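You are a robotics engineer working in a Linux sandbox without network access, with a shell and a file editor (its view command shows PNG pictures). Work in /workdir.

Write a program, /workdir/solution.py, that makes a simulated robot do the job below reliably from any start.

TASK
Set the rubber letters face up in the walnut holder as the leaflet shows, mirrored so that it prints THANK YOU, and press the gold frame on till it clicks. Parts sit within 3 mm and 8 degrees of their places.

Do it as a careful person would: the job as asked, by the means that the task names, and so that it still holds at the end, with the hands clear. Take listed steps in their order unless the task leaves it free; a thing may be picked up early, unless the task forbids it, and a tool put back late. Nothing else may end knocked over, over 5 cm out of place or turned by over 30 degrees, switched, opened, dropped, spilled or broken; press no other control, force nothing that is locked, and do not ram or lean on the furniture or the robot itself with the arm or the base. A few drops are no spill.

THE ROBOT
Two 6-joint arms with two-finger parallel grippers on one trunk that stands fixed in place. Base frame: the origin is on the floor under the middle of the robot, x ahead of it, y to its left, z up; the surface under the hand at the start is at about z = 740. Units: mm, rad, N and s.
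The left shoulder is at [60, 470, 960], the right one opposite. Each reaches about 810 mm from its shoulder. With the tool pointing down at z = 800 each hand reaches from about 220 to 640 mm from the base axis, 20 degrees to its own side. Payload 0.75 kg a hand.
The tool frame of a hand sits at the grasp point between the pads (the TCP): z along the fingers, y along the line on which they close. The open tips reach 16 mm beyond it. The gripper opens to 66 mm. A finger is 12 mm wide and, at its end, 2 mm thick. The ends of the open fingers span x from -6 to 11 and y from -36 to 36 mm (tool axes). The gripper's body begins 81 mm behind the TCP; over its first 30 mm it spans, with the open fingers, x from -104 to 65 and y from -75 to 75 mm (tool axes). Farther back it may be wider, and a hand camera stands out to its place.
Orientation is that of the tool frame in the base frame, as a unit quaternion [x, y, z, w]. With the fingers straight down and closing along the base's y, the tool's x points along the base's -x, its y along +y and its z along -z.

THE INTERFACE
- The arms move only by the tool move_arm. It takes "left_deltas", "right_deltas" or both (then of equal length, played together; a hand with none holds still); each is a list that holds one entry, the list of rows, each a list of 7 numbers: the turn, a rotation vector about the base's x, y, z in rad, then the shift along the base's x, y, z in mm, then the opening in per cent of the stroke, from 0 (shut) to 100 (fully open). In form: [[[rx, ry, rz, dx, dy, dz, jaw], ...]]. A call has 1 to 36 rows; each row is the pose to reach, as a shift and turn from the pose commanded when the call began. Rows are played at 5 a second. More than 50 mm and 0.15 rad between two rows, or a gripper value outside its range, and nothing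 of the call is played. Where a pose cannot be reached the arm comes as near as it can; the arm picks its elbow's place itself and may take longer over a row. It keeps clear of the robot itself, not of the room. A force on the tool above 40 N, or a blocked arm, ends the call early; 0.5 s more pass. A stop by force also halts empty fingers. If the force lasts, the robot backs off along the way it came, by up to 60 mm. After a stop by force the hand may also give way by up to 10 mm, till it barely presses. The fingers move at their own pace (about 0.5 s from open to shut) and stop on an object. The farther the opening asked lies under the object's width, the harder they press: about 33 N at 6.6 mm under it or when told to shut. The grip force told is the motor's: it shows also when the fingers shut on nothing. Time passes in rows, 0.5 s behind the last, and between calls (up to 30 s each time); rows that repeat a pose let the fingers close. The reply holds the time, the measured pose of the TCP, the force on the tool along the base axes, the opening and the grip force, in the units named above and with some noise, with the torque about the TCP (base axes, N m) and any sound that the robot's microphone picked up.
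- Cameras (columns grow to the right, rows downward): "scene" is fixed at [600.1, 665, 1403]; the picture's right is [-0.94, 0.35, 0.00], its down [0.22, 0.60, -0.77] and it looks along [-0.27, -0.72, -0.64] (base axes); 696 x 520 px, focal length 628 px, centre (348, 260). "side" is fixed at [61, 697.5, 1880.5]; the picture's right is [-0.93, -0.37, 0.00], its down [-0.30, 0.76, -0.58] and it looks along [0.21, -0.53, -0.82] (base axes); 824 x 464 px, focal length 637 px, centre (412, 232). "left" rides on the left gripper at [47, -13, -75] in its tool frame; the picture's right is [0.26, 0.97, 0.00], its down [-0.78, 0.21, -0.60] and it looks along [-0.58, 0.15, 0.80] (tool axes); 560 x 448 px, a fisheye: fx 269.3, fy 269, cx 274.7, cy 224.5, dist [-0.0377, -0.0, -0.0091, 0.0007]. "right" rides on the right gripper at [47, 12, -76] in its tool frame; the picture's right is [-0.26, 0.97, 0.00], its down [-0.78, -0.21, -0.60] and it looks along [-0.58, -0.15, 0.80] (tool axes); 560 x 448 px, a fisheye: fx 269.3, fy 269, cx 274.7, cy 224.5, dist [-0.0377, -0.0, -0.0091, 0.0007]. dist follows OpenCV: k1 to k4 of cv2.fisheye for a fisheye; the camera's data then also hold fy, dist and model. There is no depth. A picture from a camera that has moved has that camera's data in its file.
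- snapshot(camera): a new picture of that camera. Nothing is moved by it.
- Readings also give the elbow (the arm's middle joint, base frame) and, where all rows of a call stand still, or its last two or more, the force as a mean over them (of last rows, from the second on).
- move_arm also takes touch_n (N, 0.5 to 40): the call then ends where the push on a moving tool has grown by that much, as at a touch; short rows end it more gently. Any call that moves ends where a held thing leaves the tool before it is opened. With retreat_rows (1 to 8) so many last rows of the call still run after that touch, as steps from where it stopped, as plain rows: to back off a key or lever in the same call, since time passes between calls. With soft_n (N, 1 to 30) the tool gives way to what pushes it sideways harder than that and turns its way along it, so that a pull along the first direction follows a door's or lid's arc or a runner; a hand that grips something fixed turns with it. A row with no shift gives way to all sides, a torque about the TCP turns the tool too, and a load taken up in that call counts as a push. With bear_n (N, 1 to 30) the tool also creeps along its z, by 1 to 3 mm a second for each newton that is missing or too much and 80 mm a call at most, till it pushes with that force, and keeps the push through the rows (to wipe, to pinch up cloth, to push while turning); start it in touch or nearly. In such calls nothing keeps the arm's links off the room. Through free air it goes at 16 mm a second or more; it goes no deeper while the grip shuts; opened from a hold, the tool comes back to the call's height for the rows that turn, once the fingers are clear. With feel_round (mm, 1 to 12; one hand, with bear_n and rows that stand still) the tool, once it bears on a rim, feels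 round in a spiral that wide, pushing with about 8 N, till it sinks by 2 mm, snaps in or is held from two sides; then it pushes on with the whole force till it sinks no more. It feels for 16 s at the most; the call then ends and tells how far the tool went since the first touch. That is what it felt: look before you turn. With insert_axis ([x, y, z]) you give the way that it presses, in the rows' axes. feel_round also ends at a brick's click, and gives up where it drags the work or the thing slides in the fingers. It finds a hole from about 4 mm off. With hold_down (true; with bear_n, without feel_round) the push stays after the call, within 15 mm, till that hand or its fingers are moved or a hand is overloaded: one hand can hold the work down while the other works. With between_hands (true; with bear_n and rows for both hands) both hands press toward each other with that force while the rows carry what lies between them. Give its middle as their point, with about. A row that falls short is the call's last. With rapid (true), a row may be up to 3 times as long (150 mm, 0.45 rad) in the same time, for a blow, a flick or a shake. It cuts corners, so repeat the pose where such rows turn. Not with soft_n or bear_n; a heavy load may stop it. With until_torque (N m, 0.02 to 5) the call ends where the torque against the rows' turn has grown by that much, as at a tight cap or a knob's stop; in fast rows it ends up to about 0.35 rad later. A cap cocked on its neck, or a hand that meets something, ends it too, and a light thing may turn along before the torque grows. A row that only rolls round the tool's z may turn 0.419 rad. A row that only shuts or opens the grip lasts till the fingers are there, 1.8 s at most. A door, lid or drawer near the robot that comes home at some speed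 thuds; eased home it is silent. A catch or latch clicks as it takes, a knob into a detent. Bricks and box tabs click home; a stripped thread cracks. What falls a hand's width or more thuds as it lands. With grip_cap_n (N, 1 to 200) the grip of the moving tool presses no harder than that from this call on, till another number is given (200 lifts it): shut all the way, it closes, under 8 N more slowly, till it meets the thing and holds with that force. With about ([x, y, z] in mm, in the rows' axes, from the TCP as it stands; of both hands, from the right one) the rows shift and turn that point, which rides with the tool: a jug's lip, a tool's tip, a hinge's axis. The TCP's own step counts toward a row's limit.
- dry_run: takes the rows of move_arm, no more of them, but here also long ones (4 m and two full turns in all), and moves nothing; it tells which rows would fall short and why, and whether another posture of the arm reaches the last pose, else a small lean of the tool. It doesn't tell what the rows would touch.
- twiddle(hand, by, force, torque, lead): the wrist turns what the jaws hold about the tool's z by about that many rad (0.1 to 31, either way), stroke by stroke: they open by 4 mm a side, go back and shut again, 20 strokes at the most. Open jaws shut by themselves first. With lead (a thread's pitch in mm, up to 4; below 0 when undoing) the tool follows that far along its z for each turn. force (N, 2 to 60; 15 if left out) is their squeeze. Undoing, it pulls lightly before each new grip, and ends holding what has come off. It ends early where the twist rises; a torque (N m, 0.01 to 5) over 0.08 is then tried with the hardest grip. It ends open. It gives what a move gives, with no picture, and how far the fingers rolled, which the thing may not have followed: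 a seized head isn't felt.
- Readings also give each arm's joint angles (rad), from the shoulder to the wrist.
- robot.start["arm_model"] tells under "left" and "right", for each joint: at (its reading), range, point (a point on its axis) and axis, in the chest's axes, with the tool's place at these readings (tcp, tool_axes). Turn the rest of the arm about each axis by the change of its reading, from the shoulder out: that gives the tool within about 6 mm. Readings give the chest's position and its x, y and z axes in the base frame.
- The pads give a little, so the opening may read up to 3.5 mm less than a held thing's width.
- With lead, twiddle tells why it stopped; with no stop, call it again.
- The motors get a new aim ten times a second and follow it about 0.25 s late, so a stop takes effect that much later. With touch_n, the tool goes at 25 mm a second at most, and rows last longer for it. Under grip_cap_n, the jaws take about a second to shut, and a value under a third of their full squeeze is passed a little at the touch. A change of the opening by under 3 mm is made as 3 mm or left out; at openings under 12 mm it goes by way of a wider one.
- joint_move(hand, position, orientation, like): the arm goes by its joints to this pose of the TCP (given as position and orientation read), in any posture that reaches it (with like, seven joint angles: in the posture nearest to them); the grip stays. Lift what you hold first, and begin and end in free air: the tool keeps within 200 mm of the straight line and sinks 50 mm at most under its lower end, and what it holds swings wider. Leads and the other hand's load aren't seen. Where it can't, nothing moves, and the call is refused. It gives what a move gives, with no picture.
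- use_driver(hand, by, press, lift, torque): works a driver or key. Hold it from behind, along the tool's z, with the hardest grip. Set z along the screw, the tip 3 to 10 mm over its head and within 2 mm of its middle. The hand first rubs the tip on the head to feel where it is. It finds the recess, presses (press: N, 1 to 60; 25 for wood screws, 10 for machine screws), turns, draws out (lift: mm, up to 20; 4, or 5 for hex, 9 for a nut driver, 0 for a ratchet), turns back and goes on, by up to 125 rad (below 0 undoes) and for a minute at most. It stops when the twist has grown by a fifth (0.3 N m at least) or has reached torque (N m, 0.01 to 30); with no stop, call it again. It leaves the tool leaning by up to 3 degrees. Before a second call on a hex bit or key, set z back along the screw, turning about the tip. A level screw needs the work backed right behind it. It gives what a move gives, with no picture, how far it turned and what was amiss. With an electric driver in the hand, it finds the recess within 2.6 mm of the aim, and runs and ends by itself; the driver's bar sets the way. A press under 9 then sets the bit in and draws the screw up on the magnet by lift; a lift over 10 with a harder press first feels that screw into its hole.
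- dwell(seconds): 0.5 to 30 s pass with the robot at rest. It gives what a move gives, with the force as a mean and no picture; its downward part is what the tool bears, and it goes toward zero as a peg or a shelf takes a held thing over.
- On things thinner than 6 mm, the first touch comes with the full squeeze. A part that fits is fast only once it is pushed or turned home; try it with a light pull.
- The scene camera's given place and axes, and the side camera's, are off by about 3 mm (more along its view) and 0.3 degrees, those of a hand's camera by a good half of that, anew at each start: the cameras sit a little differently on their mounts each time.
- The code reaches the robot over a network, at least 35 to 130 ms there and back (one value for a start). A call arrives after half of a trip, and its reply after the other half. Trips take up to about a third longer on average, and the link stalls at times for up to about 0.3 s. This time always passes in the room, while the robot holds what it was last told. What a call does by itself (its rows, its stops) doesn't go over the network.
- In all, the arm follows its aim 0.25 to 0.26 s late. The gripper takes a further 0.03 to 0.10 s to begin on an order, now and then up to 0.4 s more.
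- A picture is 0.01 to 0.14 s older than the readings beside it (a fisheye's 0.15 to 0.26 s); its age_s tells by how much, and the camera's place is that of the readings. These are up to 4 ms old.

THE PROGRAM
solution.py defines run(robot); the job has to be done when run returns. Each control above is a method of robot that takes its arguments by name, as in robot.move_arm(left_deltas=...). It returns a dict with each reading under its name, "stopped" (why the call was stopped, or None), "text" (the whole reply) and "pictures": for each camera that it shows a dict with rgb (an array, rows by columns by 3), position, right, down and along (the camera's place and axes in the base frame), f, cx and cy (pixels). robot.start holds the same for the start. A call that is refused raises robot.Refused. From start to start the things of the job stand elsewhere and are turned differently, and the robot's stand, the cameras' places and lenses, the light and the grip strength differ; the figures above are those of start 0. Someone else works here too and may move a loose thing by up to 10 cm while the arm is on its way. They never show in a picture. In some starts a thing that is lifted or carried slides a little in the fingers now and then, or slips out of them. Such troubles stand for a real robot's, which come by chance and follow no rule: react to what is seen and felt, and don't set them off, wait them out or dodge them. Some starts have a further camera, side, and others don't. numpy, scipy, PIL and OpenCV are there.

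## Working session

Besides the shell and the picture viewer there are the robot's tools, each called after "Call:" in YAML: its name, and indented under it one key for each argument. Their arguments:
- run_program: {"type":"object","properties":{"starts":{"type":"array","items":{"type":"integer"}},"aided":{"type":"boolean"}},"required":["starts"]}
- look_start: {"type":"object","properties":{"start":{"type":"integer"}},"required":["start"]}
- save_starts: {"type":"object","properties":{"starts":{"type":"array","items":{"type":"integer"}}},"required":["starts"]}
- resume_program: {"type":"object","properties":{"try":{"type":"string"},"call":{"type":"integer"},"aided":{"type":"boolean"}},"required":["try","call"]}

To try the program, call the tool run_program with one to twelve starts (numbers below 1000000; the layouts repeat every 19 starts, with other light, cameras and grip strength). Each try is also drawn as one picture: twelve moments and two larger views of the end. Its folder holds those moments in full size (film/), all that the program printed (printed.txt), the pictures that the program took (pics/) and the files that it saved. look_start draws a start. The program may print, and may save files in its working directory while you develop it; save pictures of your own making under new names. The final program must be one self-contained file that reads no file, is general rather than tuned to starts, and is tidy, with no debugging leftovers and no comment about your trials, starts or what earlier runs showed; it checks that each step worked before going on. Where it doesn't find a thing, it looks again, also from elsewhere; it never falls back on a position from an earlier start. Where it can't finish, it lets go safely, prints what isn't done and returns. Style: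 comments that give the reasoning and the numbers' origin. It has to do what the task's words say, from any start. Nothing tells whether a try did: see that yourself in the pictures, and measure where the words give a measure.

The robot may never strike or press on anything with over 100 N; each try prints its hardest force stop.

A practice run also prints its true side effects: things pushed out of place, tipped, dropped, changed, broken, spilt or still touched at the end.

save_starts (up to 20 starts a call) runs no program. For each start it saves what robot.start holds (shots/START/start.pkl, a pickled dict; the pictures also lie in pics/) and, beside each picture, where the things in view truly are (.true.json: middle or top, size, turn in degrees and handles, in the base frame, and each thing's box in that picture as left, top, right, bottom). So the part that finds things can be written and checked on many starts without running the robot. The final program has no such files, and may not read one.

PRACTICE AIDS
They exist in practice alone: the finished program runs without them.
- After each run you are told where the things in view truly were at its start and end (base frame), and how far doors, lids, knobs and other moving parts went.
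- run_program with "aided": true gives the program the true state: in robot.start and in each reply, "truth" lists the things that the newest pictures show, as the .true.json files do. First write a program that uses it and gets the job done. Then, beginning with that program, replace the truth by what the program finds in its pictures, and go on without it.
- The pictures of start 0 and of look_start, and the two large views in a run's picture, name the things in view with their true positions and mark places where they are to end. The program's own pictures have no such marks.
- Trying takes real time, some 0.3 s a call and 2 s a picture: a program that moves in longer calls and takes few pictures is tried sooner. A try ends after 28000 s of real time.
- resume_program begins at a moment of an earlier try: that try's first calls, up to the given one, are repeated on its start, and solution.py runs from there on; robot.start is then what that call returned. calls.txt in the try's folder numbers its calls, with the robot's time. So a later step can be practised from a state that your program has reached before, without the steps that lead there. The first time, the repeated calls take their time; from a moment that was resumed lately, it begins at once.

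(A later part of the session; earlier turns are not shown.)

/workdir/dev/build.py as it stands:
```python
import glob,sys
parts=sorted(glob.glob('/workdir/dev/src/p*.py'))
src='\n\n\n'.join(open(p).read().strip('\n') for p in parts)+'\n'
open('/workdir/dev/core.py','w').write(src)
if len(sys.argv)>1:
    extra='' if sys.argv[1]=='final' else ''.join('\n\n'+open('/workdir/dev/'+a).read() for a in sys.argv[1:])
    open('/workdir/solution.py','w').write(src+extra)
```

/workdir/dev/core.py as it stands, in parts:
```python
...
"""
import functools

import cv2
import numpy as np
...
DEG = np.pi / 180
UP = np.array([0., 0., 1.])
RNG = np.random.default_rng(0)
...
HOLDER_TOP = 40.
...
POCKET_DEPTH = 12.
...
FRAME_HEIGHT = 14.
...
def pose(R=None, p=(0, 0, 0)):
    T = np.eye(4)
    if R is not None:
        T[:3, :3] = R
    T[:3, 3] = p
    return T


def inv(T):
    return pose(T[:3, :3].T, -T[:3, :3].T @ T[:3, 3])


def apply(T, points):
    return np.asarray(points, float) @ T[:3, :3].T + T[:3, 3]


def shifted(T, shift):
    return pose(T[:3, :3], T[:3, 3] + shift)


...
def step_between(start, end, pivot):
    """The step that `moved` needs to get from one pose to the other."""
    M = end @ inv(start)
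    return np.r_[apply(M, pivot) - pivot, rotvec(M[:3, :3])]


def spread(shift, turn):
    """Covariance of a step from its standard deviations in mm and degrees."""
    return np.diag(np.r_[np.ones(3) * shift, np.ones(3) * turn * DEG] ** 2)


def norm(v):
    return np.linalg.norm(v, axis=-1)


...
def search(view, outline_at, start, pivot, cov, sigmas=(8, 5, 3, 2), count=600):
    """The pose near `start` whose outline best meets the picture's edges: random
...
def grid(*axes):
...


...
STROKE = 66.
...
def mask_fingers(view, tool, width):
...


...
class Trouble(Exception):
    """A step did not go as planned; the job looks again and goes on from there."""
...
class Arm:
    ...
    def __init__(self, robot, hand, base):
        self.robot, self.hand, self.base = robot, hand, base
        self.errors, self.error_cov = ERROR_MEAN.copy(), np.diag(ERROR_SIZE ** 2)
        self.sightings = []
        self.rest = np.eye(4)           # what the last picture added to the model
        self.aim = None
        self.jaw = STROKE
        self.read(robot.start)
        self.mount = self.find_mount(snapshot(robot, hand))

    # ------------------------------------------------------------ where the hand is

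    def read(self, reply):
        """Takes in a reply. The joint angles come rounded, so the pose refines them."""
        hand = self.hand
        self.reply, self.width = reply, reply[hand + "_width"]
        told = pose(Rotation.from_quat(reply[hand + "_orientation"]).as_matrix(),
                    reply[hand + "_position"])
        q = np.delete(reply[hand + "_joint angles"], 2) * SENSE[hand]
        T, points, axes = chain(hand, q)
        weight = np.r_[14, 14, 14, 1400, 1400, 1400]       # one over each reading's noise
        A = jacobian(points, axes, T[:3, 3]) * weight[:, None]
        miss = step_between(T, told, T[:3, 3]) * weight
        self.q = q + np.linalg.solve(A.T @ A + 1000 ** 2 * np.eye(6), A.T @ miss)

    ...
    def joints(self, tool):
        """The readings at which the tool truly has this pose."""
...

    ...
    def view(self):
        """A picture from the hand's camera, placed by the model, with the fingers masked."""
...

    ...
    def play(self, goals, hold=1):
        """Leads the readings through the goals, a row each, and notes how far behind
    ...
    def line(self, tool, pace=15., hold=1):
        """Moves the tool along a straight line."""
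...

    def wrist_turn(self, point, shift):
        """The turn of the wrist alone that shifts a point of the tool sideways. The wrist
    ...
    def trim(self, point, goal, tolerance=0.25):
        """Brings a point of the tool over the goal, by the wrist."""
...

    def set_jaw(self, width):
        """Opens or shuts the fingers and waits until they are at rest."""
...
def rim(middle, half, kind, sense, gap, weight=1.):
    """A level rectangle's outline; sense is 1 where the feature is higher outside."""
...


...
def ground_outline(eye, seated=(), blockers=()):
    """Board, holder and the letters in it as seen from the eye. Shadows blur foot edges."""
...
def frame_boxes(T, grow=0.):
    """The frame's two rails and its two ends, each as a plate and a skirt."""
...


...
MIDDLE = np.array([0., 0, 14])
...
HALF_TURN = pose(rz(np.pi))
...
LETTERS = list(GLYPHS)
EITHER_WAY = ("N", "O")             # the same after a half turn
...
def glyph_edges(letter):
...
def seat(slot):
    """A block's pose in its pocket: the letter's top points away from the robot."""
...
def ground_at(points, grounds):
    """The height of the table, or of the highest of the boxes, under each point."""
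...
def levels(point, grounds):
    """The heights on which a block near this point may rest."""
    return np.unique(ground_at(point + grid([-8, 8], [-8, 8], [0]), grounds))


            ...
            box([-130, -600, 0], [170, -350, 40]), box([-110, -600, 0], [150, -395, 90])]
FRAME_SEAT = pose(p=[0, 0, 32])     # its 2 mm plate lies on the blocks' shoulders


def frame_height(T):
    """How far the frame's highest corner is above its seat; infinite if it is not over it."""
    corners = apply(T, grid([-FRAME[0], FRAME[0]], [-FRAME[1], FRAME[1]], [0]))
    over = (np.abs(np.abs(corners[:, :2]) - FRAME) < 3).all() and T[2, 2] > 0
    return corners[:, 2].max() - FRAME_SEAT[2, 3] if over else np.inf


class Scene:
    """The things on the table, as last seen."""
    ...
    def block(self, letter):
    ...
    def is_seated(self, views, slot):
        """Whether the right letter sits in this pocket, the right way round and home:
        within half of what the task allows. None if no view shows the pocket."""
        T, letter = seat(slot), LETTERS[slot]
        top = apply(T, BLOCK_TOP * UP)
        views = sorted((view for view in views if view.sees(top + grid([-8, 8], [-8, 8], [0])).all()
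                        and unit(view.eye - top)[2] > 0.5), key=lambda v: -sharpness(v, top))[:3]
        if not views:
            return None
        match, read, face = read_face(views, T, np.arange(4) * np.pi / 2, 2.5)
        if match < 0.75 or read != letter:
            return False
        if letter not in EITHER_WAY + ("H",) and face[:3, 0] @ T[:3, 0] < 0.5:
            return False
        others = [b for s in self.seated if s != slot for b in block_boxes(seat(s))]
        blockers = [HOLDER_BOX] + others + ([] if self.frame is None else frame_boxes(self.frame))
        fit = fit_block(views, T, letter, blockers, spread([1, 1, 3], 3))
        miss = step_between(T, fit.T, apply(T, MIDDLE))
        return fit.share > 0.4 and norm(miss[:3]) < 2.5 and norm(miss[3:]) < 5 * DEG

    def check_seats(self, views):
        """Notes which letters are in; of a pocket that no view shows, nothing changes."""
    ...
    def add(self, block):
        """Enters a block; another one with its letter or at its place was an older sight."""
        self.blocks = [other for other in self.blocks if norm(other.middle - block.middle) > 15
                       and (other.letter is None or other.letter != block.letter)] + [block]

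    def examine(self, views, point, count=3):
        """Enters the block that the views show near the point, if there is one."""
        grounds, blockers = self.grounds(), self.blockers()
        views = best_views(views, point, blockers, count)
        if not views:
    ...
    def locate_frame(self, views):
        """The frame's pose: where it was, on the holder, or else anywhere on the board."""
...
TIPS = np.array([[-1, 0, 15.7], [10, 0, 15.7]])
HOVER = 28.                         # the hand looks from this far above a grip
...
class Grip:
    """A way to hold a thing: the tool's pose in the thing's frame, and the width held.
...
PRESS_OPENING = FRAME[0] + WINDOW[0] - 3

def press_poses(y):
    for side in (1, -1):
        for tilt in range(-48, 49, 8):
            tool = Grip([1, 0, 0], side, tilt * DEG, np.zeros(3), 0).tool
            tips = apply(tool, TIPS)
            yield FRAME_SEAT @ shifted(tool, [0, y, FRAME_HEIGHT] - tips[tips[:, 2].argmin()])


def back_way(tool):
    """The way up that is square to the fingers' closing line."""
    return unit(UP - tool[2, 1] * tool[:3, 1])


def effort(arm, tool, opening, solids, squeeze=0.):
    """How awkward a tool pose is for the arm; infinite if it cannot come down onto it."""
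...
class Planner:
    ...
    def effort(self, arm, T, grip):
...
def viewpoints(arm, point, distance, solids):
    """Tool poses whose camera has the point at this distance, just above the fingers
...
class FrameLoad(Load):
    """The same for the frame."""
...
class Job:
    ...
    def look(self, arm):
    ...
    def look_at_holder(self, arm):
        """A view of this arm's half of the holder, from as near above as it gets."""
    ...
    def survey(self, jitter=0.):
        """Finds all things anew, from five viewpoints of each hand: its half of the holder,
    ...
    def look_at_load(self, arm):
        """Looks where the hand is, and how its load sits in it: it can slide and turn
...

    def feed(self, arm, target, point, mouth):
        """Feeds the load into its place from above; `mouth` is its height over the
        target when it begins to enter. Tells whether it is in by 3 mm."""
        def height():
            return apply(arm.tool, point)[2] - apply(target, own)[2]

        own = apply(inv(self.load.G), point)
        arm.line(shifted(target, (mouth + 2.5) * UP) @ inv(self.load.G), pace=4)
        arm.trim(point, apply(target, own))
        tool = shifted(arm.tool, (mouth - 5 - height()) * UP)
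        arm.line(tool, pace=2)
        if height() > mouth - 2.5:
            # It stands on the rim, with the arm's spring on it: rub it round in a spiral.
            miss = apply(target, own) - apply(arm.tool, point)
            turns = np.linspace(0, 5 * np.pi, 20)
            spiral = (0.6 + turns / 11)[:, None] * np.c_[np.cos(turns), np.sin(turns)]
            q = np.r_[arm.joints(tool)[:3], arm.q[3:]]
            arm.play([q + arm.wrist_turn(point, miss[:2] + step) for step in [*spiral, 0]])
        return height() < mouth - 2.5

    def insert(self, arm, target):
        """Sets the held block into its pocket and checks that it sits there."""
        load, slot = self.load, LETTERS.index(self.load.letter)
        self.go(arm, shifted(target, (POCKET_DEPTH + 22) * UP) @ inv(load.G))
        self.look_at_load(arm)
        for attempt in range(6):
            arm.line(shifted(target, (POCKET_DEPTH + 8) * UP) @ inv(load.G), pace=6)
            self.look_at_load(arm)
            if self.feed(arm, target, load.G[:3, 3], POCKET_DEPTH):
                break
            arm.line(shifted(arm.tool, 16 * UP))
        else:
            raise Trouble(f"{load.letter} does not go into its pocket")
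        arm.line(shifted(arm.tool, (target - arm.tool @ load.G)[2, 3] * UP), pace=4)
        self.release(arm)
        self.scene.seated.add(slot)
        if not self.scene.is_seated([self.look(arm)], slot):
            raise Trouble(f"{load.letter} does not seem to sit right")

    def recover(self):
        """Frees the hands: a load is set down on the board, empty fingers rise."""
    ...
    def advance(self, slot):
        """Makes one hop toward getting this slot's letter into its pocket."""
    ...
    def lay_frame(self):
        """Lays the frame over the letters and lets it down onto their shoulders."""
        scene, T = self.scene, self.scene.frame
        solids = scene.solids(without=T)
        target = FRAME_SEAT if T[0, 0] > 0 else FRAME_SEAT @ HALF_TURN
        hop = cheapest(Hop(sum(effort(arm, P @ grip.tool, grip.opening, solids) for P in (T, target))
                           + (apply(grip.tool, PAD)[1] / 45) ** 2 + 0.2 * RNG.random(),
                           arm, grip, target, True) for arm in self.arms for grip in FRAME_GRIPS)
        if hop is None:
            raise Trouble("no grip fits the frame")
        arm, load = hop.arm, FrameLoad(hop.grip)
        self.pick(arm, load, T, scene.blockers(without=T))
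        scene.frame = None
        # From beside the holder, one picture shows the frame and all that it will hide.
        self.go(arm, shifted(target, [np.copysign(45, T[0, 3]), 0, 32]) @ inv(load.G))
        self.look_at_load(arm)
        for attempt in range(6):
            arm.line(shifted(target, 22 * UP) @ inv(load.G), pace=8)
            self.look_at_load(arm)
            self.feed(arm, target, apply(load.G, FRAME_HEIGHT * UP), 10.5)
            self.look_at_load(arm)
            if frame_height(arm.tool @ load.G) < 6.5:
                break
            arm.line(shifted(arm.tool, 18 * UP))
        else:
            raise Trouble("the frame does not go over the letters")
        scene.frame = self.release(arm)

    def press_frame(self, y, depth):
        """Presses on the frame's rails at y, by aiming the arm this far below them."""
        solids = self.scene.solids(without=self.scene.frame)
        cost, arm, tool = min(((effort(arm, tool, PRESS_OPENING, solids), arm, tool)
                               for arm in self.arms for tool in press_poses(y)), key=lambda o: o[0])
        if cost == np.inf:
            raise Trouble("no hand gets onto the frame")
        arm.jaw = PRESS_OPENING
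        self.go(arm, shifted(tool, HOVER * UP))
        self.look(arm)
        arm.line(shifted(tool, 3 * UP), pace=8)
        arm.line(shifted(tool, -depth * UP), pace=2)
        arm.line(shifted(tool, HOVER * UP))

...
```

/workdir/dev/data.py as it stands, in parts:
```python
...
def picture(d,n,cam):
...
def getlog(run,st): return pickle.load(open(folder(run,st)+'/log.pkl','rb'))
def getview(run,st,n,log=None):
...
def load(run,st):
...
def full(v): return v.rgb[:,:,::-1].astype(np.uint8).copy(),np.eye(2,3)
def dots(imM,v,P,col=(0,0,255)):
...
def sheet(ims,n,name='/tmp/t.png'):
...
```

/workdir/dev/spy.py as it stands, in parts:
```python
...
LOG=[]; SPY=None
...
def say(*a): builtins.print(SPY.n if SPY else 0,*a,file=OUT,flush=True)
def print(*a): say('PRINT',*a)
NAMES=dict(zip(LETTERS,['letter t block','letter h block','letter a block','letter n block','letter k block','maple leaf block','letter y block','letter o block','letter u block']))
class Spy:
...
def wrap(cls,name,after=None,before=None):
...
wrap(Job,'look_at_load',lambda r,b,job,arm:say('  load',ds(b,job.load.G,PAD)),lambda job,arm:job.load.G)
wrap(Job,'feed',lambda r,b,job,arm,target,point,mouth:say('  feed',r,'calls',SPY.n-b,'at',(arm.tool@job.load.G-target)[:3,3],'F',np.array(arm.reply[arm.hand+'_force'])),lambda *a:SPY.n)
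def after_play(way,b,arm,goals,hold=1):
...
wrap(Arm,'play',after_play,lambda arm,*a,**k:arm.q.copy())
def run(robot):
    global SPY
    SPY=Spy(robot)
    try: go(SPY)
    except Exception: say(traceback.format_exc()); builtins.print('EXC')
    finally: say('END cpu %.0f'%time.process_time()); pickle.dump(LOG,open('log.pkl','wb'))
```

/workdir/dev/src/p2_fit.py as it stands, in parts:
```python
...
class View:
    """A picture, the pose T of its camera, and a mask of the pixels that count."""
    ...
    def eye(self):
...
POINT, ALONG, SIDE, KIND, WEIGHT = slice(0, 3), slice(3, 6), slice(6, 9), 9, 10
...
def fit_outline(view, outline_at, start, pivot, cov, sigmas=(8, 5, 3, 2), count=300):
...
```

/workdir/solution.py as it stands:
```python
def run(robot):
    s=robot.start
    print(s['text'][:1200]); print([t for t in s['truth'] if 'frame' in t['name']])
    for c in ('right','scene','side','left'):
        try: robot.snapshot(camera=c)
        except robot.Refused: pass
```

Call:
resume_program:
  try: "runs/013_start4"
  call: 457
  aided: true

```text
start 4: the program ran to its end; ended at 884 s after 4 calls; force stops 0; side effects: ls frame is still touched; picture: runs/014_start4/film.png
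truly, at the start (base frame, mm): letter t block middle [307.0, 117.0, 764.0], turned 6.0 degrees; letter h block middle [302.0, -304.0, 764.0], turned -46.0 degrees; letter a block middle [427.0, -232.0, 764.0], turned -34.0 degrees; letter n block middle [309.0, 232.0, 749.0], turned -50.0 degrees; letter k block middle [398.0, -319.0, 764.0], turned 110.0 degrees; maple leaf block middle [490.0, 94.0, 764.0], turned -30.0 degrees; letter y block middle [400.0, 98.0, 764.0], turned -103.0 degrees; letter o block middle [327.0, -199.0, 764.0], turned -54.0 degrees; letter u block middle [401.0, 202.0, 764.0], turned 152.0 degrees; gold retaining frame middle [505.0, -65.0, 757.0], turned -90.0 degrees; walnut stamp holder middle [420.0, -65.0, 765.0], turned -90.0 degrees; letter stamp board middle [420.0, -65.0, 749.0], turned -90.0 degrees; leaflet middle [662.0, -134.0, 873.0], turned -92.0 degrees; leaf-stamped t-shirt middle [448.0, -506.0, 770.0], its own corners (two of the hem, then the upper outer ends) [[467.0, -458.0, 742.0], [462.0, -523.0, 741.0], [465.0, -590.0, 741.0], [409.0, -444.0, 741.0]], the middle of its top edge [437.0, -559.0, 767.0], 21% lying open
truly, at the end (base frame, mm): letter t block middle [419.0, -156.0, 782.0], turned -90.0 degrees; letter h block middle [419.0, -134.0, 782.0], turned -90.0 degrees; letter a block middle [419.0, -110.0, 782.0], turned -90.0 degrees; letter n block middle [419.0, -87.0, 782.0], turned -90.0 degrees; letter k block middle [419.0, -64.0, 782.0], turned -90.0 degrees; maple leaf block middle [419.0, -41.0, 782.0], turned -90.0 degrees; letter y block middle [419.0, -18.0, 782.0], turned -90.0 degrees; letter o block middle [419.0, 5.0, 782.0], turned 90.0 degrees; letter u block middle [419.0,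 27.0, 782.0], turned -90.0 degrees; gold retaining frame middle [420.0, -64.0, 781.0], turned -90.0 degrees; walnut stamp holder middle [419.0, -64.0, 765.0], turned -90.0 degrees; letter stamp board middle [420.0, -65.0, 749.0], turned -90.0 degrees; leaflet middle [662.0, -134.0, 873.0], turned -92.0 degrees; leaf-stamped t-shirt middle [448.0, -506.0, 770.0], its own corners (two of the hem, then the upper outer ends) [[467.0, -458.0, 742.0], [462.0, -523.0, 741.0], [465.0, -590.0, 741.0], [409.0, -444.0, 741.0]], the middle of its top edge [437.0, -559.0, 767.0], 21% lying open
time: 883.5
left_position: [293.5, 383.8, 996.4]
left_orientation: [0.243, 0.97, 0.007, -0.014]
left_force: [2.0, -0.3, -0.5]
left_wrist_torque: [-0.03, -0.02, 0.0]
left_width: 66.0
left_grasp_force: 0.1
left_joint angles: [0.363, -0.319, 0.0, 2.117, -0.012, 1.375, -0.126]
left_elbow: [24.9, 483.0, 1264.1]
right_position: [417.6, -64.4, 804.6]
right_orientation: [0.69, 0.723, 0.002, -0.003]
right_force: [2.5, 1.1, 12.6]
right_wrist_torque: [-0.18, 0.42, 0.01]
right_width: 31.5
right_grasp_force: 1.4
right_joint angles: [0.846, 0.834, 0.0, 1.122, 0.007, 1.182, 2.365]
right_elbow: [234.0, -273.9, 1117.0]
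right joints allow a turn about the tool's z of: [0.698, -5.411]
chest position: [-0.1, -0.2, 959.8]
chest axes: [[1.0, 0.0, 0.0002], [0.0, 1.0, 0.0001], [-0.0002, -0.0001, 1.0]]
[{'name': 'gold retaining frame', 'centre': [420.0, -64.0, 781.0], 'size': [230.0, 50.0, 14.0], 'yaw': -90.0, 'tilt': 0, 'foot_top_z': [774.0, 788.0]}]
```

```bash
cd /workdir/dev; ls ../runs/014_start4/pics | tail; python3 -c "
from data import *
a=cv2.imread(sorted(glob.glob('../runs/014_start4/pics/*right.png'))[-1]); b=cv2.imread(sorted(glob.glob('../runs/014_start4/pics/*scene.png'))[-1])
b=cv2.resize(b[170:330,330:530],(560,448),interpolation=cv2.INTER_CUBIC)
sheet([cv2.resize(a[80:304,140:420],(560,448),interpolation=cv2.INTER_CUBIC),b],2)"
```

```text
509_right.json
509_right.png
510_scene.json
510_scene.png
511_side.json
511_side.png
512_left.json
512_left.png
```

View /tmp/t.png

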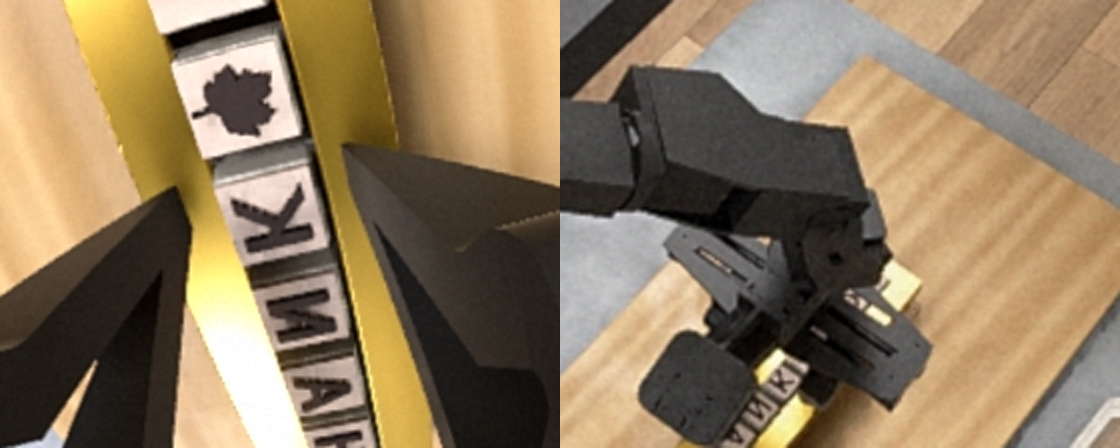

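```bash
cd /workdir/dev; cat > c7.py <<'E'
from data import *
log=getlog('013',4)
v0=getview('013',4,135,log); mount=inv(v0.tool)@v0.T
tool=[e for e in log if e[0]=='play' and e[1]==136][0][7]
v1=View(picture('../runs/014_start4',509,'right'),tool@mount); mask_fingers(v1,tool,31.5)
ims=[]
for v,z in ((v0,36),(v1,34)):
    F=pose(p=[0,0,z])
    def out(T,eye): return np.r_[ground_outline(apply(inv(T),eye),range(9),frame_boxes(F,1.))]
    ims.append(dots(full(v),v,out(np.eye(4),v.eye)[:,POINT],(0,255,0))[0])
    for cov in (spread(1,0.25),spread(5,1)):
        f=fit_outline(v,out,np.eye(4),v.eye,cov); print('ground',f.share,f.seen,apply(inv(f.T)@v.T@inv(mount),TIPS)[0])
    def gl(T,eye):
        e=apply(inv(T),eye); R=[]
        for s in range(9):
            o=glyph_edges(LETTERS[s]).copy(); S=seat(s); o[:,2]=27.25
            o[:,POINT]=apply(S,o[:,POINT])
            for k in (3,6): o[:,k:k+3]=o[:,k:k+3]@S[:3,:3].T
            R.append(o)
        return np.concatenate(R+[out(T,eye)])
    f=fit_outline(v,gl,np.eye(4),v.eye,spread(5,1)); print('glyphs',f.share,f.seen,apply(inv(f.T)@v.T@inv(mount),TIPS)[0])
sheet(ims,2)
print(mount[:3,3])
E
sed -n 145,165p src/p2_fit.py; python3 c7.py
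```

```text
        return self.fields[kind, sigma]


# ---------------------------------------------------------------- fitting outlines

# An outline is an array with a row for each sample along a thing's edges: the point,
# the edge's direction, the side on which the feature is higher, its kind, a weight.
POINT, ALONG, SIDE, KIND, WEIGHT = slice(0, 3), slice(3, 6), slice(6, 9), 9, 10


def edge(a, b, side, kind, gap, weight=1., trim=1.2):
    """Samples about `gap` apart from a to b, kept `trim` away from the corners."""
    a, b = np.array(a, float), np.array(b, float)
    length = norm(b - a)
    count = max(1, round((length - 2 * trim) / gap))
    s = trim + (np.arange(count) + 0.5) / count * (length - 2 * trim)
    along = (b - a) / length
    return np.c_[a + s[:, None] * along, np.tile(np.r_[along, side, kind, weight], (count, 1))]


def box_outline(low, high, eye, kind, sense, gap, foot=1., crease=0.):
ground 0.7380380886458714 98.16502915689202 [-0.69 -1.6  71.53]
ground 0.7257946095841991 98.17393249451291 [-0.69 -1.78 71.57]
glyphs 0.5526976392318425 257.6778497032772 [-0.55 -1.68 70.37]
ground 0.7134858461678973 93.79334645332752 [-0.3   0.67 53.8 ]
ground 0.7187127625506172 93.7905144689245 [-0.29  0.69 53.81]
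glyphs 0.5051420057543626 251.9134127527303 [-0.32  0.41 52.91]
[ 44.23  11.39 -71.54]
```

View /tmp/t.png

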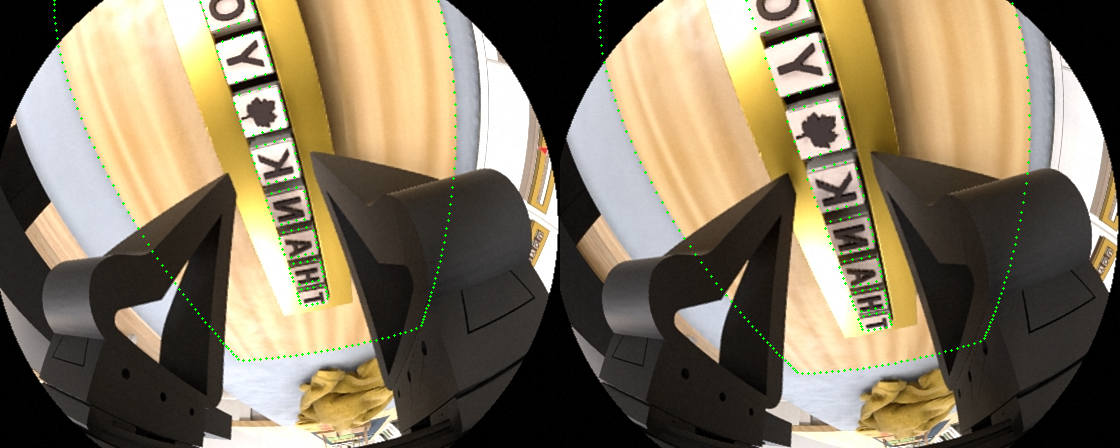

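```bash
cd /workdir/dev; python3 -c "
from data import *
for run,st in (('008',4),('013',4),('008',12),('008',6),('008',2)):
    log=getlog(run,st)
    for h in ('left','right'):
        e=[e for e in log if e[0]=='look' and e[2]==h and e[6]][0]; e0=[e for e in log if e[0]=='look' and e[2]==h][0]
        print(run,st,h,(inv(e[4])@e[3])[:3,3],e0[5])
"
```

```text
008 4 left [ 47.94 -10.54 -75.77] 66.0
008 4 right [ 45.61  11.96 -74.92] 66.0
013 4 left [ 46.4  -10.12 -72.54] 31.9
013 4 right [ 44.23  11.39 -71.54] 31.9
008 12 left [ 47.39 -12.01 -75.48] 66.0
008 12 right [ 46.03  12.48 -74.57] 66.0
008 6 left [ 46.93 -10.89 -74.96] 65.9
008 6 right [ 47.67  11.54 -74.21] 65.9
008 2 left [ 50.24 -11.5  -76.4 ] 65.9
008 2 right [ 47.23  12.84 -73.38] 65.9
```

```bash
cd /workdir/dev; cat > ed.py <<'E'
def sub(f,a,b,n=1):
    import glob
    f=glob.glob('/workdir/dev/src/'+f+'*.py')[0] if len(f)==2 else '/workdir/dev/'+f
    s=open(f).read(); assert s.count(a)>=1,(f,a); open(f,'w').write(s.replace(a,b) if n==0 else s.replace(a,b,n))
def cut(f,a,b,new):
    import glob
    f=glob.glob('/workdir/dev/src/'+f+'*.py')[0] if len(f)==2 else '/workdir/dev/'+f
    s=open(f).read(); i=s.index(a); j=s.index(b,i+1) if b else len(s); open(f,'w').write(s[:i]+new+s[j:])
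E
python3 - <<'E'
from ed import *
sub('p8',"FRAME_SEAT = pose(p=[0, 0, 32])     # its 2 mm plate","FRAME_SEAT = pose(p=[0, 0, 33])     # its 3 mm plate")
sub('p4',"""        self.jaw = STROKE
        self.read(robot.start)
""","""        self.jaw = STROKE
        self.clicks = 0                 # how many this arm's moves have caused
        self.read(robot.start)
        if self.width < STROKE - 2:
            self.set_jaw(STROKE)
""")
sub('p4',"""        self.reply, self.width = reply, reply[hand + "_width"]
""","""        self.reply, self.width = reply, reply[hand + "_width"]
        self.clicks += bool(re.search("heard.*(snap|click)", reply["text"]))
""")
sub('p1',"import functools\n","import functools\nimport re\n")
sub('p7','''    """The heights on which a block near this point may rest."""
    return np.unique(ground_at(point + grid([-8, 8], [-8, 8], [0]), grounds))
''','''    """The heights on which a block near this point may rest, a pocket's floor included."""
    heights = set(ground_at(point + grid([-8, 8], [-8, 8], [0]), grounds))
    return heights | {HOLDER_TOP - POCKET_DEPTH} if HOLDER_TOP in heights else heights
''')
sub('p8','''        """Enters a block; another one with its letter or at its place was an older sight."""
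        self.blocks = [other for other in self.blocks if norm(other.middle - block.middle) > 15
                       and (other.letter is None or other.letter != block.letter)] + [block]
''','''        """Enters a block; another one with its letter or at its place was an older sight."""
        self.blocks = [other for other in self.blocks if norm(other.middle - block.middle) > 15
                       and (other.letter is None or other.letter != block.letter)]
        if block.letter and in_place(block.T, block.letter):
            self.seated.add(LETTERS.index(block.letter))
        else:
            self.blocks.append(block)
''')
sub('p8','''        miss = step_between(T, fit.T, apply(T, MIDDLE))
        return fit.share > 0.4 and norm(miss[:3]) < 2.5 and norm(miss[3:]) < 5 * DEG
''','''        return fit.share > 0.4 and in_place(fit.T, letter)
''')
sub('p8','''        """Whether the right letter sits in this pocket, the right way round and home:
        within half of what the task allows. None if no view shows the pocket."""''','''        """Whether the right letter sits in this pocket, the right way round and home;
        None if no view shows the pocket."""''')
sub('p8','''def frame_height(T):''','''def in_place(T, letter):
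    """Whether a block is in its pocket, with a margin to the task's 3 mm and 8 degrees."""
    home = seat(LETTERS.index(letter))
    if letter in EITHER_WAY and T[:3, 0] @ home[:3, 0] < 0:
        T = T @ HALF_TURN
    miss = step_between(home, T, apply(home, MIDDLE))
    return norm(miss[:3]) < 2.5 and norm(miss[3:]) < 5 * DEG


def frame_height(T):''')
cut('pa','    def feed(','    def insert(','''    def feed(self, arm, target, point, mouths):
        """Feeds the load into its place from above, steering a point of the tool. The
        mouths are its heights over the target at which it can catch on a rim. Tells
        whether it has got past them."""
        def height():
            return apply(arm.tool, point)[2] - goal[2]

        goal = apply(target @ inv(self.load.G), point)
        arm.line(shifted(target, (mouths[0] + 2.5) * UP) @ inv(self.load.G), pace=4)
        arm.trim(point, goal)
        for mouth in mouths:
            tool = shifted(arm.tool, (mouth - 5.5 - height()) * UP)
            arm.line(tool, pace=2)
            if height() > mouth - 2.5:
                # With the arm's spring on it, rub it round in a spiral until it drops in.
                miss = goal - apply(arm.tool, point)
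                turns = np.linspace(0, 5 * np.pi, 20)
                spiral = (0.6 + turns / 11)[:, None] * np.c_[np.cos(turns), np.sin(turns)]
                q = np.r_[arm.joints(tool)[:3], arm.q[3:]]
                arm.play([q + arm.wrist_turn(point, miss[:2] + step) for step in [*spiral, 0]])
                if height() > mouth - 2.5:
                    return False
        return True

''')
sub('pa',"load.G[:3, 3], POCKET_DEPTH)","load.G[:3, 3], [POCKET_DEPTH])")
sub('pa','''            self.feed(arm, target, apply(load.G, FRAME_HEIGHT * UP), 10.5)
            self.look_at_load(arm)
            if frame_height(arm.tool @ load.G) < 6.5:
                break
''','''            # Its window meets the blocks' heads first, then its skirt meets the holder.
            if self.feed(arm, target, apply(load.G, FRAME_HEIGHT * UP), [10.5, 7]):
                self.look_at_load(arm)
                if frame_height(arm.tool @ load.G) < 6.5:
                    break
''')
cut('pa','    def press_frame(',None,'''    def press_frame(self):
        """Presses on the middle of the frame's rails, harder each time, until it clicks.
        The arm yields about 1.4 N per mm that it is aimed too low: 15 to 32 N here."""
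        solids = self.scene.solids(without=self.scene.frame)
        cost, arm, tool = min(((effort(arm, tool, PRESS_OPENING, solids) + 0.2 * RNG.random(),
                                arm, tool) for arm in self.arms for tool in PRESS_POSES),
                              key=lambda option: option[0])
        if cost == np.inf:
            raise Trouble("no hand gets onto the frame")
        arm.jaw = PRESS_OPENING
        self.go(arm, shifted(tool, HOVER * UP))
        self.look(arm)
        arm.line(shifted(tool, 5 * UP), pace=8)
        for depth in (10, 16, 22):
            if not self.clicked():
                arm.line(shifted(tool, -depth * UP), pace=2, hold=5)
        arm.line(shifted(tool, HOVER * UP))
        if not self.clicked():
            raise Trouble("the frame does not click")

    def clicked(self):
        return any(arm.clicks for arm in self.arms)

    def check_holder(self):
        """Looks at letters and frame with both hands."""
        arms = sorted(self.arms, key=lambda arm: arm not in self.out)
        views = [self.look_at_holder(arm) for arm in arms]
        self.scene.frame = self.scene.locate_frame(views)
        self.scene.check_seats([view for view in views if view.placed])

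    def missing(self):
        return [slot for slot in range(9) if slot not in self.scene.seated]

    def step(self):
        """Does the next thing that is to be done."""
        scene = self.scene
        if scene.frame is not None and frame_height(scene.frame) < 6.5 and not self.missing():
            self.press_frame()
        elif self.missing():
            self.advance(self.missing()[0])
            if not self.missing():
                self.check_holder()
        elif scene.frame is None:
            raise Trouble("the frame is nowhere to be seen")
        else:
            self.lay_frame()

    def work(self):
        """Goes step by step until the frame has clicked. After any trouble it frees the
        hands and looks at everything anew, from other viewpoints."""
        troubles, lost = 0, True
        for _ in range(90):
            try:
                if lost:
                    if troubles:
                        self.recover()
                    self.survey(jitter=0.5 * bool(troubles))
                    lost = False
                if self.clicked() and not self.missing():
                    self.check_holder()
                    return
                self.step()
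            except Trouble as trouble:
                print(f"Looking again: {trouble}.")
                troubles, lost = troubles + 1, True
                if troubles > 12:
                    return

    def finish(self):
        """Lets go of whatever is held and takes both arms away."""
        for step in [self.recover] + [functools.partial(self.park, arm) for arm in self.out]:
            try:
                step()
            except Trouble as trouble:
                print(f"While clearing away: {trouble}.")

    def undone(self):
        frame = self.scene.frame
        things = [f"set the {LETTERS[slot]}" for slot in self.missing()]
        if frame is None or frame_height(frame) > 4:
            things.append("put the frame on")
        return things + ([] if self.clicked() else ["press the frame till it clicks"])


def run(robot):
    try:
        job = Job(robot)
    except Trouble as trouble:
        print(f"Nothing is done: {trouble}.")
        return
    job.work()
    job.finish()
    undone = job.undone()
    print("Not done: " + "; ".join(undone) + "." if undone else "The stamp is set and closed.")
''')
sub('pa','''        arm, load = hop.arm, FrameLoad(hop.grip)
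''','''        arm, load = hop.arm, FrameLoad(hop.grip)
        for each in self.arms:
            each.clicks = 0
''')
cut('p9','def press_poses(y):','def back_way','''def press_pose(side, tilt):
    tool = Grip([1, 0, 0], side, tilt, np.zeros(3), 0).tool
    tips = apply(tool, TIPS)
    return FRAME_SEAT @ shifted(tool, FRAME_HEIGHT * UP - tips[tips[:, 2].argmin()])


PRESS_POSES = [press_pose(side, tilt * DEG) for side in (1, -1) for tilt in range(-48, 49, 8)]


''')
sub('spy.py',"lambda r,b,job,arm,target,point,mouth:","lambda r,b,job,arm,target,point,mouths:")
sub('spy.py',"""def run(robot):
    global SPY""","""def after_jaw(r,b,arm,w):
    if w==0: LOG.append(('jaw',SPY.n,arm.hand,arm.tool,arm.width))
wrap(Arm,'set_jaw',after_jaw)
wrap(Job,'press_frame',lambda r,b,job:say('pressed',SPY.n-b),lambda job:SPY.n)
wrap(Job,'lay_frame',lambda r,b,job:say('laid',job.scene.frame[:3,3],'%.1f'%frame_height(job.scene.frame)))
wrap(Job,'check_holder',lambda r,b,job:say('holder',job.missing(),job.scene.frame is not None and (job.scene.frame[:3,3],round(frame_height(job.scene.frame),1))))
go=run
def run(robot):
    global SPY""")
sub('spy.py',"    SPY=Spy(robot)\n","""    SPY=Spy(robot)
    if robot.start['time']>5 and SPY.truth:
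        def init(s,old=Scene.__init__):
            old(s); s.seated={k for k,l in enumerate(LETTERS) if abs(SPY.truth.get(NAMES[l],{'centre':[0,0,0]})['centre'][2]-782)<2}
        Scene.__init__=init
""")
E
python3 build.py spy.py; python3 -c "import core"; cat > /workdir/dev/sh.sh <<'E'
#!/bin/bash
# summary of a run: sh.sh 015
for d in /workdir/runs/$1_start*; do echo "== $d"; grep -E "PRINT|SOUND|STOPPED|shut on 2|feed False|Traceback|Error|NOT PLACED|holder|laid|pressed|END" $d/out.txt | grep -v "shut on 49" | cut -c1-${2:-130} | head -${3:-30}; done
E
chmod +x sh.sh
```

```text
(no output)
```

Call:
run_program:
  starts: [12,6,2,0,16,9]
  aided: true

```text
start 12: the program ran to its end; ended at 1333 s after 598 calls; force stops 0; side effects: none; picture: runs/015_start12/film.png
truly, at the start (base frame, mm): letter t block middle [535.0, 139.0, 764.0], turned 72.0 degrees; letter h block middle [404.0, -310.0, 764.0], turned 95.0 degrees; letter a block middle [400.0, -259.0, 764.0], turned 83.0 degrees; letter n block middle [330.0, -55.0, 764.0], turned -55.0 degrees; letter k block middle [306.0, -223.0, 764.0], turned -130.0 degrees; maple leaf block middle [308.0, 105.0, 764.0], turned 176.0 degrees; letter y block middle [424.0, 74.0, 764.0], turned -147.0 degrees; letter o block middle [453.0, -252.0, 764.0], turned -58.0 degrees; letter u block middle [308.0, 187.0, 764.0], turned 61.0 degrees; gold retaining frame middle [505.0, -65.0, 757.0], turned -90.0 degrees; walnut stamp holder middle [420.0, -65.0, 765.0], turned -90.0 degrees; letter stamp board middle [420.0, -65.0, 749.0], turned -90.0 degrees; leaflet middle [660.0, -137.0, 873.0], turned -88.0 degrees; leaf-stamped t-shirt middle [448.0, -506.0, 770.0], its own corners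 (two of the hem, then the upper outer ends) [[467.0, -458.0, 742.0], [462.0, -523.0, 741.0], [465.0, -590.0, 741.0], [409.0, -444.0, 741.0]], the middle of its top edge [437.0, -559.0, 767.0], 21% lying open
truly, at the end (base frame, mm): letter t block middle [420.0, -156.0, 782.0], turned -90.0 degrees; letter h block middle [420.0, -133.0, 782.0], turned -90.0 degrees; letter a block middle [420.0, -110.0, 782.0], turned -90.0 degrees; letter n block middle [420.0, -87.0, 782.0], turned 90.0 degrees; letter k block middle [420.0, -64.0, 782.0], turned -90.0 degrees; maple leaf block middle [420.0, -41.0, 782.0], turned -90.0 degrees; letter y block middle [420.0, -18.0, 782.0], turned -90.0 degrees; letter o block middle [420.0, 5.0, 782.0], turned 90.0 degrees; letter u block middle [420.0, 28.0, 782.0], turned -90.0 degrees; gold retaining frame middle [322.0, 20.0, 769.0], turned -149.0 degrees; leaf-stamped t-shirt middle [448.0, -506.0, 770.0], its own corners (two of the hem, then the upper outer ends) [[467.0, -458.0, 742.0], [462.0, -523.0, 741.0], [465.0, -590.0, 741.0], [409.0, -444.0, 741.0]], the middle of its top edge [437.0, -559.0, 767.0], 21% lying open; walnut stamp holder middle [420.0, -64.0, 765.0], turned -90.0 degrees; letter stamp board middle [420.0, -65.0, 749.0], turned -90.0 degrees
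truly, parts that move: door lever turns from 0 (shut) to 40 (open) degrees: -0 at the start, -0 to -0 on the way, -0 at the end

start 6: the program ran to its end; ended at 614 s after 304 calls; force stops 0; side effects: none; picture: runs/015_start6/film.png
truly, at the start (base frame, mm): letter t block middle [502.0, 301.0, 764.0], turned 166.0 degrees; letter h block middle [314.0, -188.0, 764.0], turned -113.0 degrees; letter a block middle [469.0, -134.0, 764.0], turned 158.0 degrees; letter n block middle [346.0, 8.0, 764.0], turned 74.0 degrees; letter k block middle [318.0, -281.0, 754.0], turned 180.0 degrees; maple leaf block middle [326.0, 298.0, 764.0], turned 61.0 degrees; letter y block middle [351.0, 81.0, 764.0], turned -18.0 degrees; letter o block middle [415.0, -232.0, 764.0], turned -136.0 degrees; letter u block middle [530.0, 257.0, 764.0], turned 7.0 degrees; gold retaining frame middle [505.0, 35.0, 757.0], turned -90.0 degrees; walnut stamp holder middle [420.0, 35.0, 765.0], turned -90.0 degrees; letter stamp board middle [420.0, 35.0, 749.0], turned -90.0 degrees; leaflet middle [685.0, -26.0, 873.0], turned -92.0 degrees; leaf-stamped t-shirt middle [448.0, -406.0, 770.0], its own corners (two of the hem, then the upper outer ends) [[467.0, -358.0, 742.0], [462.0, -423.0, 741.0], [465.0, -490.0, 741.0], [409.0, -344.0, 741.0]], the middle of its top edge [437.0, -459.0, 767.0], 21% lying open
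truly, at the end (base frame, mm): letter t block middle [420.0, -58.0, 782.0], turned -90.0 degrees; letter h block middle [420.0, -35.0, 782.0], turned -90.0 degrees; letter a block middle [420.0, -12.0, 782.0], turned -90.0 degrees; letter n block middle [420.0, 11.0, 782.0], turned -90.0 degrees; letter k block middle [420.0, 34.0, 782.0], turned -90.0 degrees; maple leaf block middle [420.0, 57.0, 782.0], turned -90.0 degrees; letter y block middle [420.0, 80.0, 782.0], turned -90.0 degrees; letter o block middle [420.0, 103.0, 782.0], turned 90.0 degrees; letter u block middle [420.0, 126.0, 782.0], turned -90.0 degrees; gold retaining frame middle [420.0, 34.0, 780.0], turned -90.0 degrees; leaf-stamped t-shirt middle [448.0, -406.0, 770.0], its own corners (two of the hem, then the upper outer ends) [[467.0, -358.0, 742.0], [462.0, -423.0, 741.0], [465.0, -490.0, 741.0], [409.0, -344.0, 741.0]], the middle of its top edge [437.0, -459.0, 767.0], 21% lying open; folded yellow t-shirt middle [410.0, -711.0, 750.0], turned -91.0 degrees; walnut stamp holder middle [420.0, 34.0, 765.0], turned -90.0 degrees

start 2: the program ran to its end; ended at 745 s after 362 calls; force stops 0; side effects: none; picture: runs/015_start2/film.png
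truly, at the start (base frame, mm): letter t block middle [287.0, 121.0, 759.0], turned 120.0 degrees; letter h block middle [467.0, -343.0, 764.0], turned -114.0 degrees; letter a block middle [427.0, -363.0, 764.0], turned 26.0 degrees; letter n block middle [478.0, 25.0, 764.0], turned 91.0 degrees; letter k block middle [452.0, -285.0, 764.0], turned -154.0 degrees; maple leaf block middle [328.0, -206.0, 764.0], turned 50.0 degrees; letter y block middle [401.0, 64.0, 764.0], turned 75.0 degrees; letter o block middle [278.0, -277.0, 749.0], turned 110.0 degrees; letter u block middle [357.0, 112.0, 764.0], turned 70.0 degrees; gold retaining frame middle [505.0, -115.0, 757.0], turned -90.0 degrees; walnut stamp holder middle [420.0, -115.0, 765.0], turned -90.0 degrees; letter stamp board middle [420.0, -115.0, 749.0], turned -90.0 degrees; leaflet middle [669.0, -90.0, 873.0], turned -93.0 degrees
truly, at the end (base frame, mm): letter t block middle [421.0, -206.0, 782.0], turned -90.0 degrees; letter h block middle [421.0, -183.0, 782.0], turned -90.0 degrees; letter a block middle [420.0, -160.0, 782.0], turned -90.0 degrees; letter n block middle [421.0, -137.0, 782.0], turned 90.0 degrees; letter k block middle [421.0, -114.0, 782.0], turned -89.0 degrees; maple leaf block middle [420.0, -91.0, 782.0], turned -90.0 degrees; letter y block middle [420.0, -68.0, 782.0], turned -90.0 degrees; letter o block middle [420.0, -46.0, 782.0], turned -90.0 degrees; letter u block middle [421.0, -22.0, 782.0], turned -90.0 degrees; gold retaining frame middle [421.0, -114.0, 780.0], turned -90.0 degrees; leaf-stamped t-shirt middle [448.0, -556.0, 770.0], its own corners (two of the hem, then the upper outer ends) [[467.0, -508.0, 742.0], [462.0, -573.0, 741.0],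 [465.0, -640.0, 741.0], [409.0, -494.0, 741.0]], the middle of its top edge [437.0, -609.0, 767.0], 21% lying open; walnut stamp holder middle [421.0, -114.0, 765.0], turned -90.0 degrees; letter stamp board middle [420.0, -115.0, 749.0], turned -90.0 degrees

start 0: the program ran to its end; ended at 793 s after 373 calls; force stops 0; side effects: none; picture: runs/015_start0/film.png
truly, at the start (base frame, mm): letter t block middle [561.0, 209.0, 749.0], turned -174.0 degrees; letter h block middle [457.0, -151.0, 764.0], turned -112.0 degrees; letter a block middle [268.0, -237.0, 749.0], turned -151.0 degrees; letter n block middle [303.0, 148.0, 764.0], turned -114.0 degrees; letter k block middle [380.0, -219.0, 764.0], turned -53.0 degrees; maple leaf block middle [308.0, 304.0, 764.0], turned 88.0 degrees; letter y block middle [361.0, 82.0, 764.0], turned -126.0 degrees; letter o block middle [380.0, -179.0, 764.0], turned 87.0 degrees; letter u block middle [492.0, 214.0, 764.0], turned 97.0 degrees; gold retaining frame middle [505.0, 35.0, 757.0], turned -90.0 degrees; walnut stamp holder middle [420.0, 35.0, 765.0], turned -90.0 degrees; letter stamp board middle [420.0, 35.0, 749.0], turned -90.0 degrees; leaf-stamped t-shirt middle [448.0, -406.0, 770.0], its own corners (two of the hem, then the upper outer ends) [[467.0, -358.0, 742.0], [462.0, -423.0, 741.0], [465.0, -490.0, 741.0], [409.0, -344.0, 741.0]], the middle of its top edge [437.0, -459.0, 767.0], 21% lying open
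truly, at the end (base frame, mm): letter t block middle [419.0, -58.0, 782.0], turned -90.0 degrees; letter h block middle [419.0, -35.0, 782.0], turned -90.0 degrees; letter a block middle [419.0, -12.0, 782.0], turned -90.0 degrees; letter n block middle [419.0, 11.0, 782.0], turned -90.0 degrees; letter k block middle [419.0, 33.0, 782.0], turned -90.0 degrees; maple leaf block middle [419.0, 57.0, 782.0], turned -90.0 degrees; letter y block middle [419.0, 79.0, 782.0], turned -90.0 degrees; letter o block middle [419.0, 103.0, 782.0], turned -90.0 degrees; letter u block middle [419.0, 125.0, 782.0], turned -90.0 degrees; gold retaining frame middle [419.0, 34.0, 780.0], turned -90.0 degrees; leaf-stamped t-shirt middle [448.0, -406.0, 770.0], its own corners (two of the hem, then the upper outer ends) [[467.0, -358.0, 742.0], [462.0, -423.0, 741.0], [465.0, -490.0, 741.0], [409.0, -344.0, 741.0]], the middle of its top edge [437.0, -459.0, 767.0], 21% lying open; folded yellow t-shirt middle [410.0, -711.0, 750.0], turned -91.0 degrees; walnut stamp holder middle [419.0, 34.0, 765.0], turned -90.0 degrees; letter stamp board middle [419.0, 34.0, 749.0], turned -90.0 degrees
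truly, parts that move: door lever turns from 0 (shut) to 40 (open) degrees: -0 at the start, -0 to -0 on the way, -0 at the end

start 16: the program ran to its end; ended at 2120 s after 831 calls; force stops 0; side effects: none; picture: runs/015_start16/film.png
truly, at the start (base frame, mm): letter t block middle [439.0, 287.0, 749.0], turned 87.0 degrees; letter h block middle [552.0, -314.0, 749.0], turned 128.0 degrees; letter a block middle [324.0, -137.0, 749.0], turned 113.0 degrees; letter n block middle [366.0, 116.0, 764.0], turned 57.0 degrees; letter k block middle [579.0, -155.0, 764.0], turned -129.0 degrees; maple leaf block middle [512.0, 193.0, 764.0], turned 54.0 degrees; letter y block middle [410.0, -24.0, 764.0], turned 89.0 degrees; letter o block middle [389.0, -173.0, 764.0], turned -165.0 degrees; letter u block middle [353.0, 73.0, 764.0], turned -4.0 degrees; gold retaining frame middle [560.0, 14.0, 757.0], turned 84.0 degrees; walnut stamp holder middle [470.0, -15.0, 765.0], turned -90.0 degrees; letter stamp board middle [470.0, -15.0, 749.0], turned -90.0 degrees; leaflet middle [717.0, 60.0, 873.0], turned -92.0 degrees
truly, at the end (base frame, mm): letter t block middle [471.0, -106.0, 782.0], turned -90.0 degrees; letter h block middle [471.0, -83.0, 782.0], turned -90.0 degrees; letter a block middle [471.0, -60.0, 782.0], turned -90.0 degrees; letter n block middle [471.0, -37.0, 782.0], turned 90.0 degrees; letter k block middle [471.0, -14.0, 782.0], turned -90.0 degrees; maple leaf block middle [471.0, 9.0, 782.0], turned -90.0 degrees; letter y block middle [471.0, 32.0, 782.0], turned -90.0 degrees; letter o block middle [471.0, 55.0, 782.0], turned 90.0 degrees; letter u block middle [471.0, 78.0, 782.0], turned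 -90.0 degrees; gold retaining frame middle [471.0, -14.0, 781.0], turned 90.0 degrees; leaf-stamped t-shirt middle [498.0, -456.0, 770.0], its own corners (two of the hem, then the upper outer ends) [[517.0, -408.0, 742.0], [512.0, -473.0, 741.0], [515.0, -540.0, 741.0], [459.0, -394.0, 741.0]], the middle of its top edge [487.0, -509.0, 767.0], 21% lying open

start 9: the program ran to its end; ended at 636 s after 328 calls; force stops 0; side effects: none; picture: runs/015_start9/film.png
truly, at the start (base frame, mm): letter t block middle [460.0, 126.0, 764.0], turned 38.0 degrees; letter h block middle [428.0, -274.0, 764.0], turned -78.0 degrees; letter a block middle [306.0, -271.0, 764.0], turned -105.0 degrees; letter n block middle [385.0, 233.0, 752.0], turned -13.0 degrees; letter k block middle [327.0, -202.0, 764.0], turned 149.0 degrees; maple leaf block middle [348.0, -123.0, 764.0], turned 23.0 degrees; letter y block middle [337.0, -33.0, 764.0], turned 65.0 degrees; letter o block middle [526.0, -269.0, 764.0], turned -84.0 degrees; letter u block middle [321.0, 113.0, 764.0], turned -126.0 degrees; gold retaining frame middle [505.0, -65.0, 757.0], turned -90.0 degrees; walnut stamp holder middle [420.0, -65.0, 765.0], turned -90.0 degrees; letter stamp board middle [420.0, -65.0, 749.0], turned -90.0 degrees; leaflet middle [686.0, -141.0, 873.0], turned -84.0 degrees
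truly, at the end (base frame, mm): letter t block middle [420.0, -156.0, 782.0], turned -90.0 degrees; letter h block middle [420.0, -134.0, 782.0], turned -90.0 degrees; letter a block middle [420.0, -110.0, 782.0], turned -90.0 degrees; letter n block middle [420.0, -88.0, 782.0], turned 90.0 degrees; letter k block middle [420.0, -64.0, 782.0], turned -90.0 degrees; maple leaf block middle [420.0, -41.0, 782.0], turned -90.0 degrees; letter y block middle [420.0, -18.0, 782.0], turned -90.0 degrees; letter o block middle [420.0, 5.0, 782.0], turned 90.0 degrees; letter u block middle [420.0, 28.0, 782.0], turned -90.0 degrees; gold retaining frame middle [420.0, -64.0, 780.0], turned -90.0 degrees; leaf-stamped t-shirt middle [448.0, -506.0, 770.0], its own corners (two of the hem, then the upper outer ends) [[467.0, -458.0, 742.0], [462.0, -523.0, 741.0], [465.0, -590.0, 741.0], [409.0, -444.0, 741.0]], the middle of its top edge [437.0, -559.0, 767.0], 21% lying open; walnut stamp holder middle [420.0, -64.0, 765.0], turned -90.0 degrees; letter stamp board middle [420.0, -65.0, 749.0], turned -90.0 degrees
```

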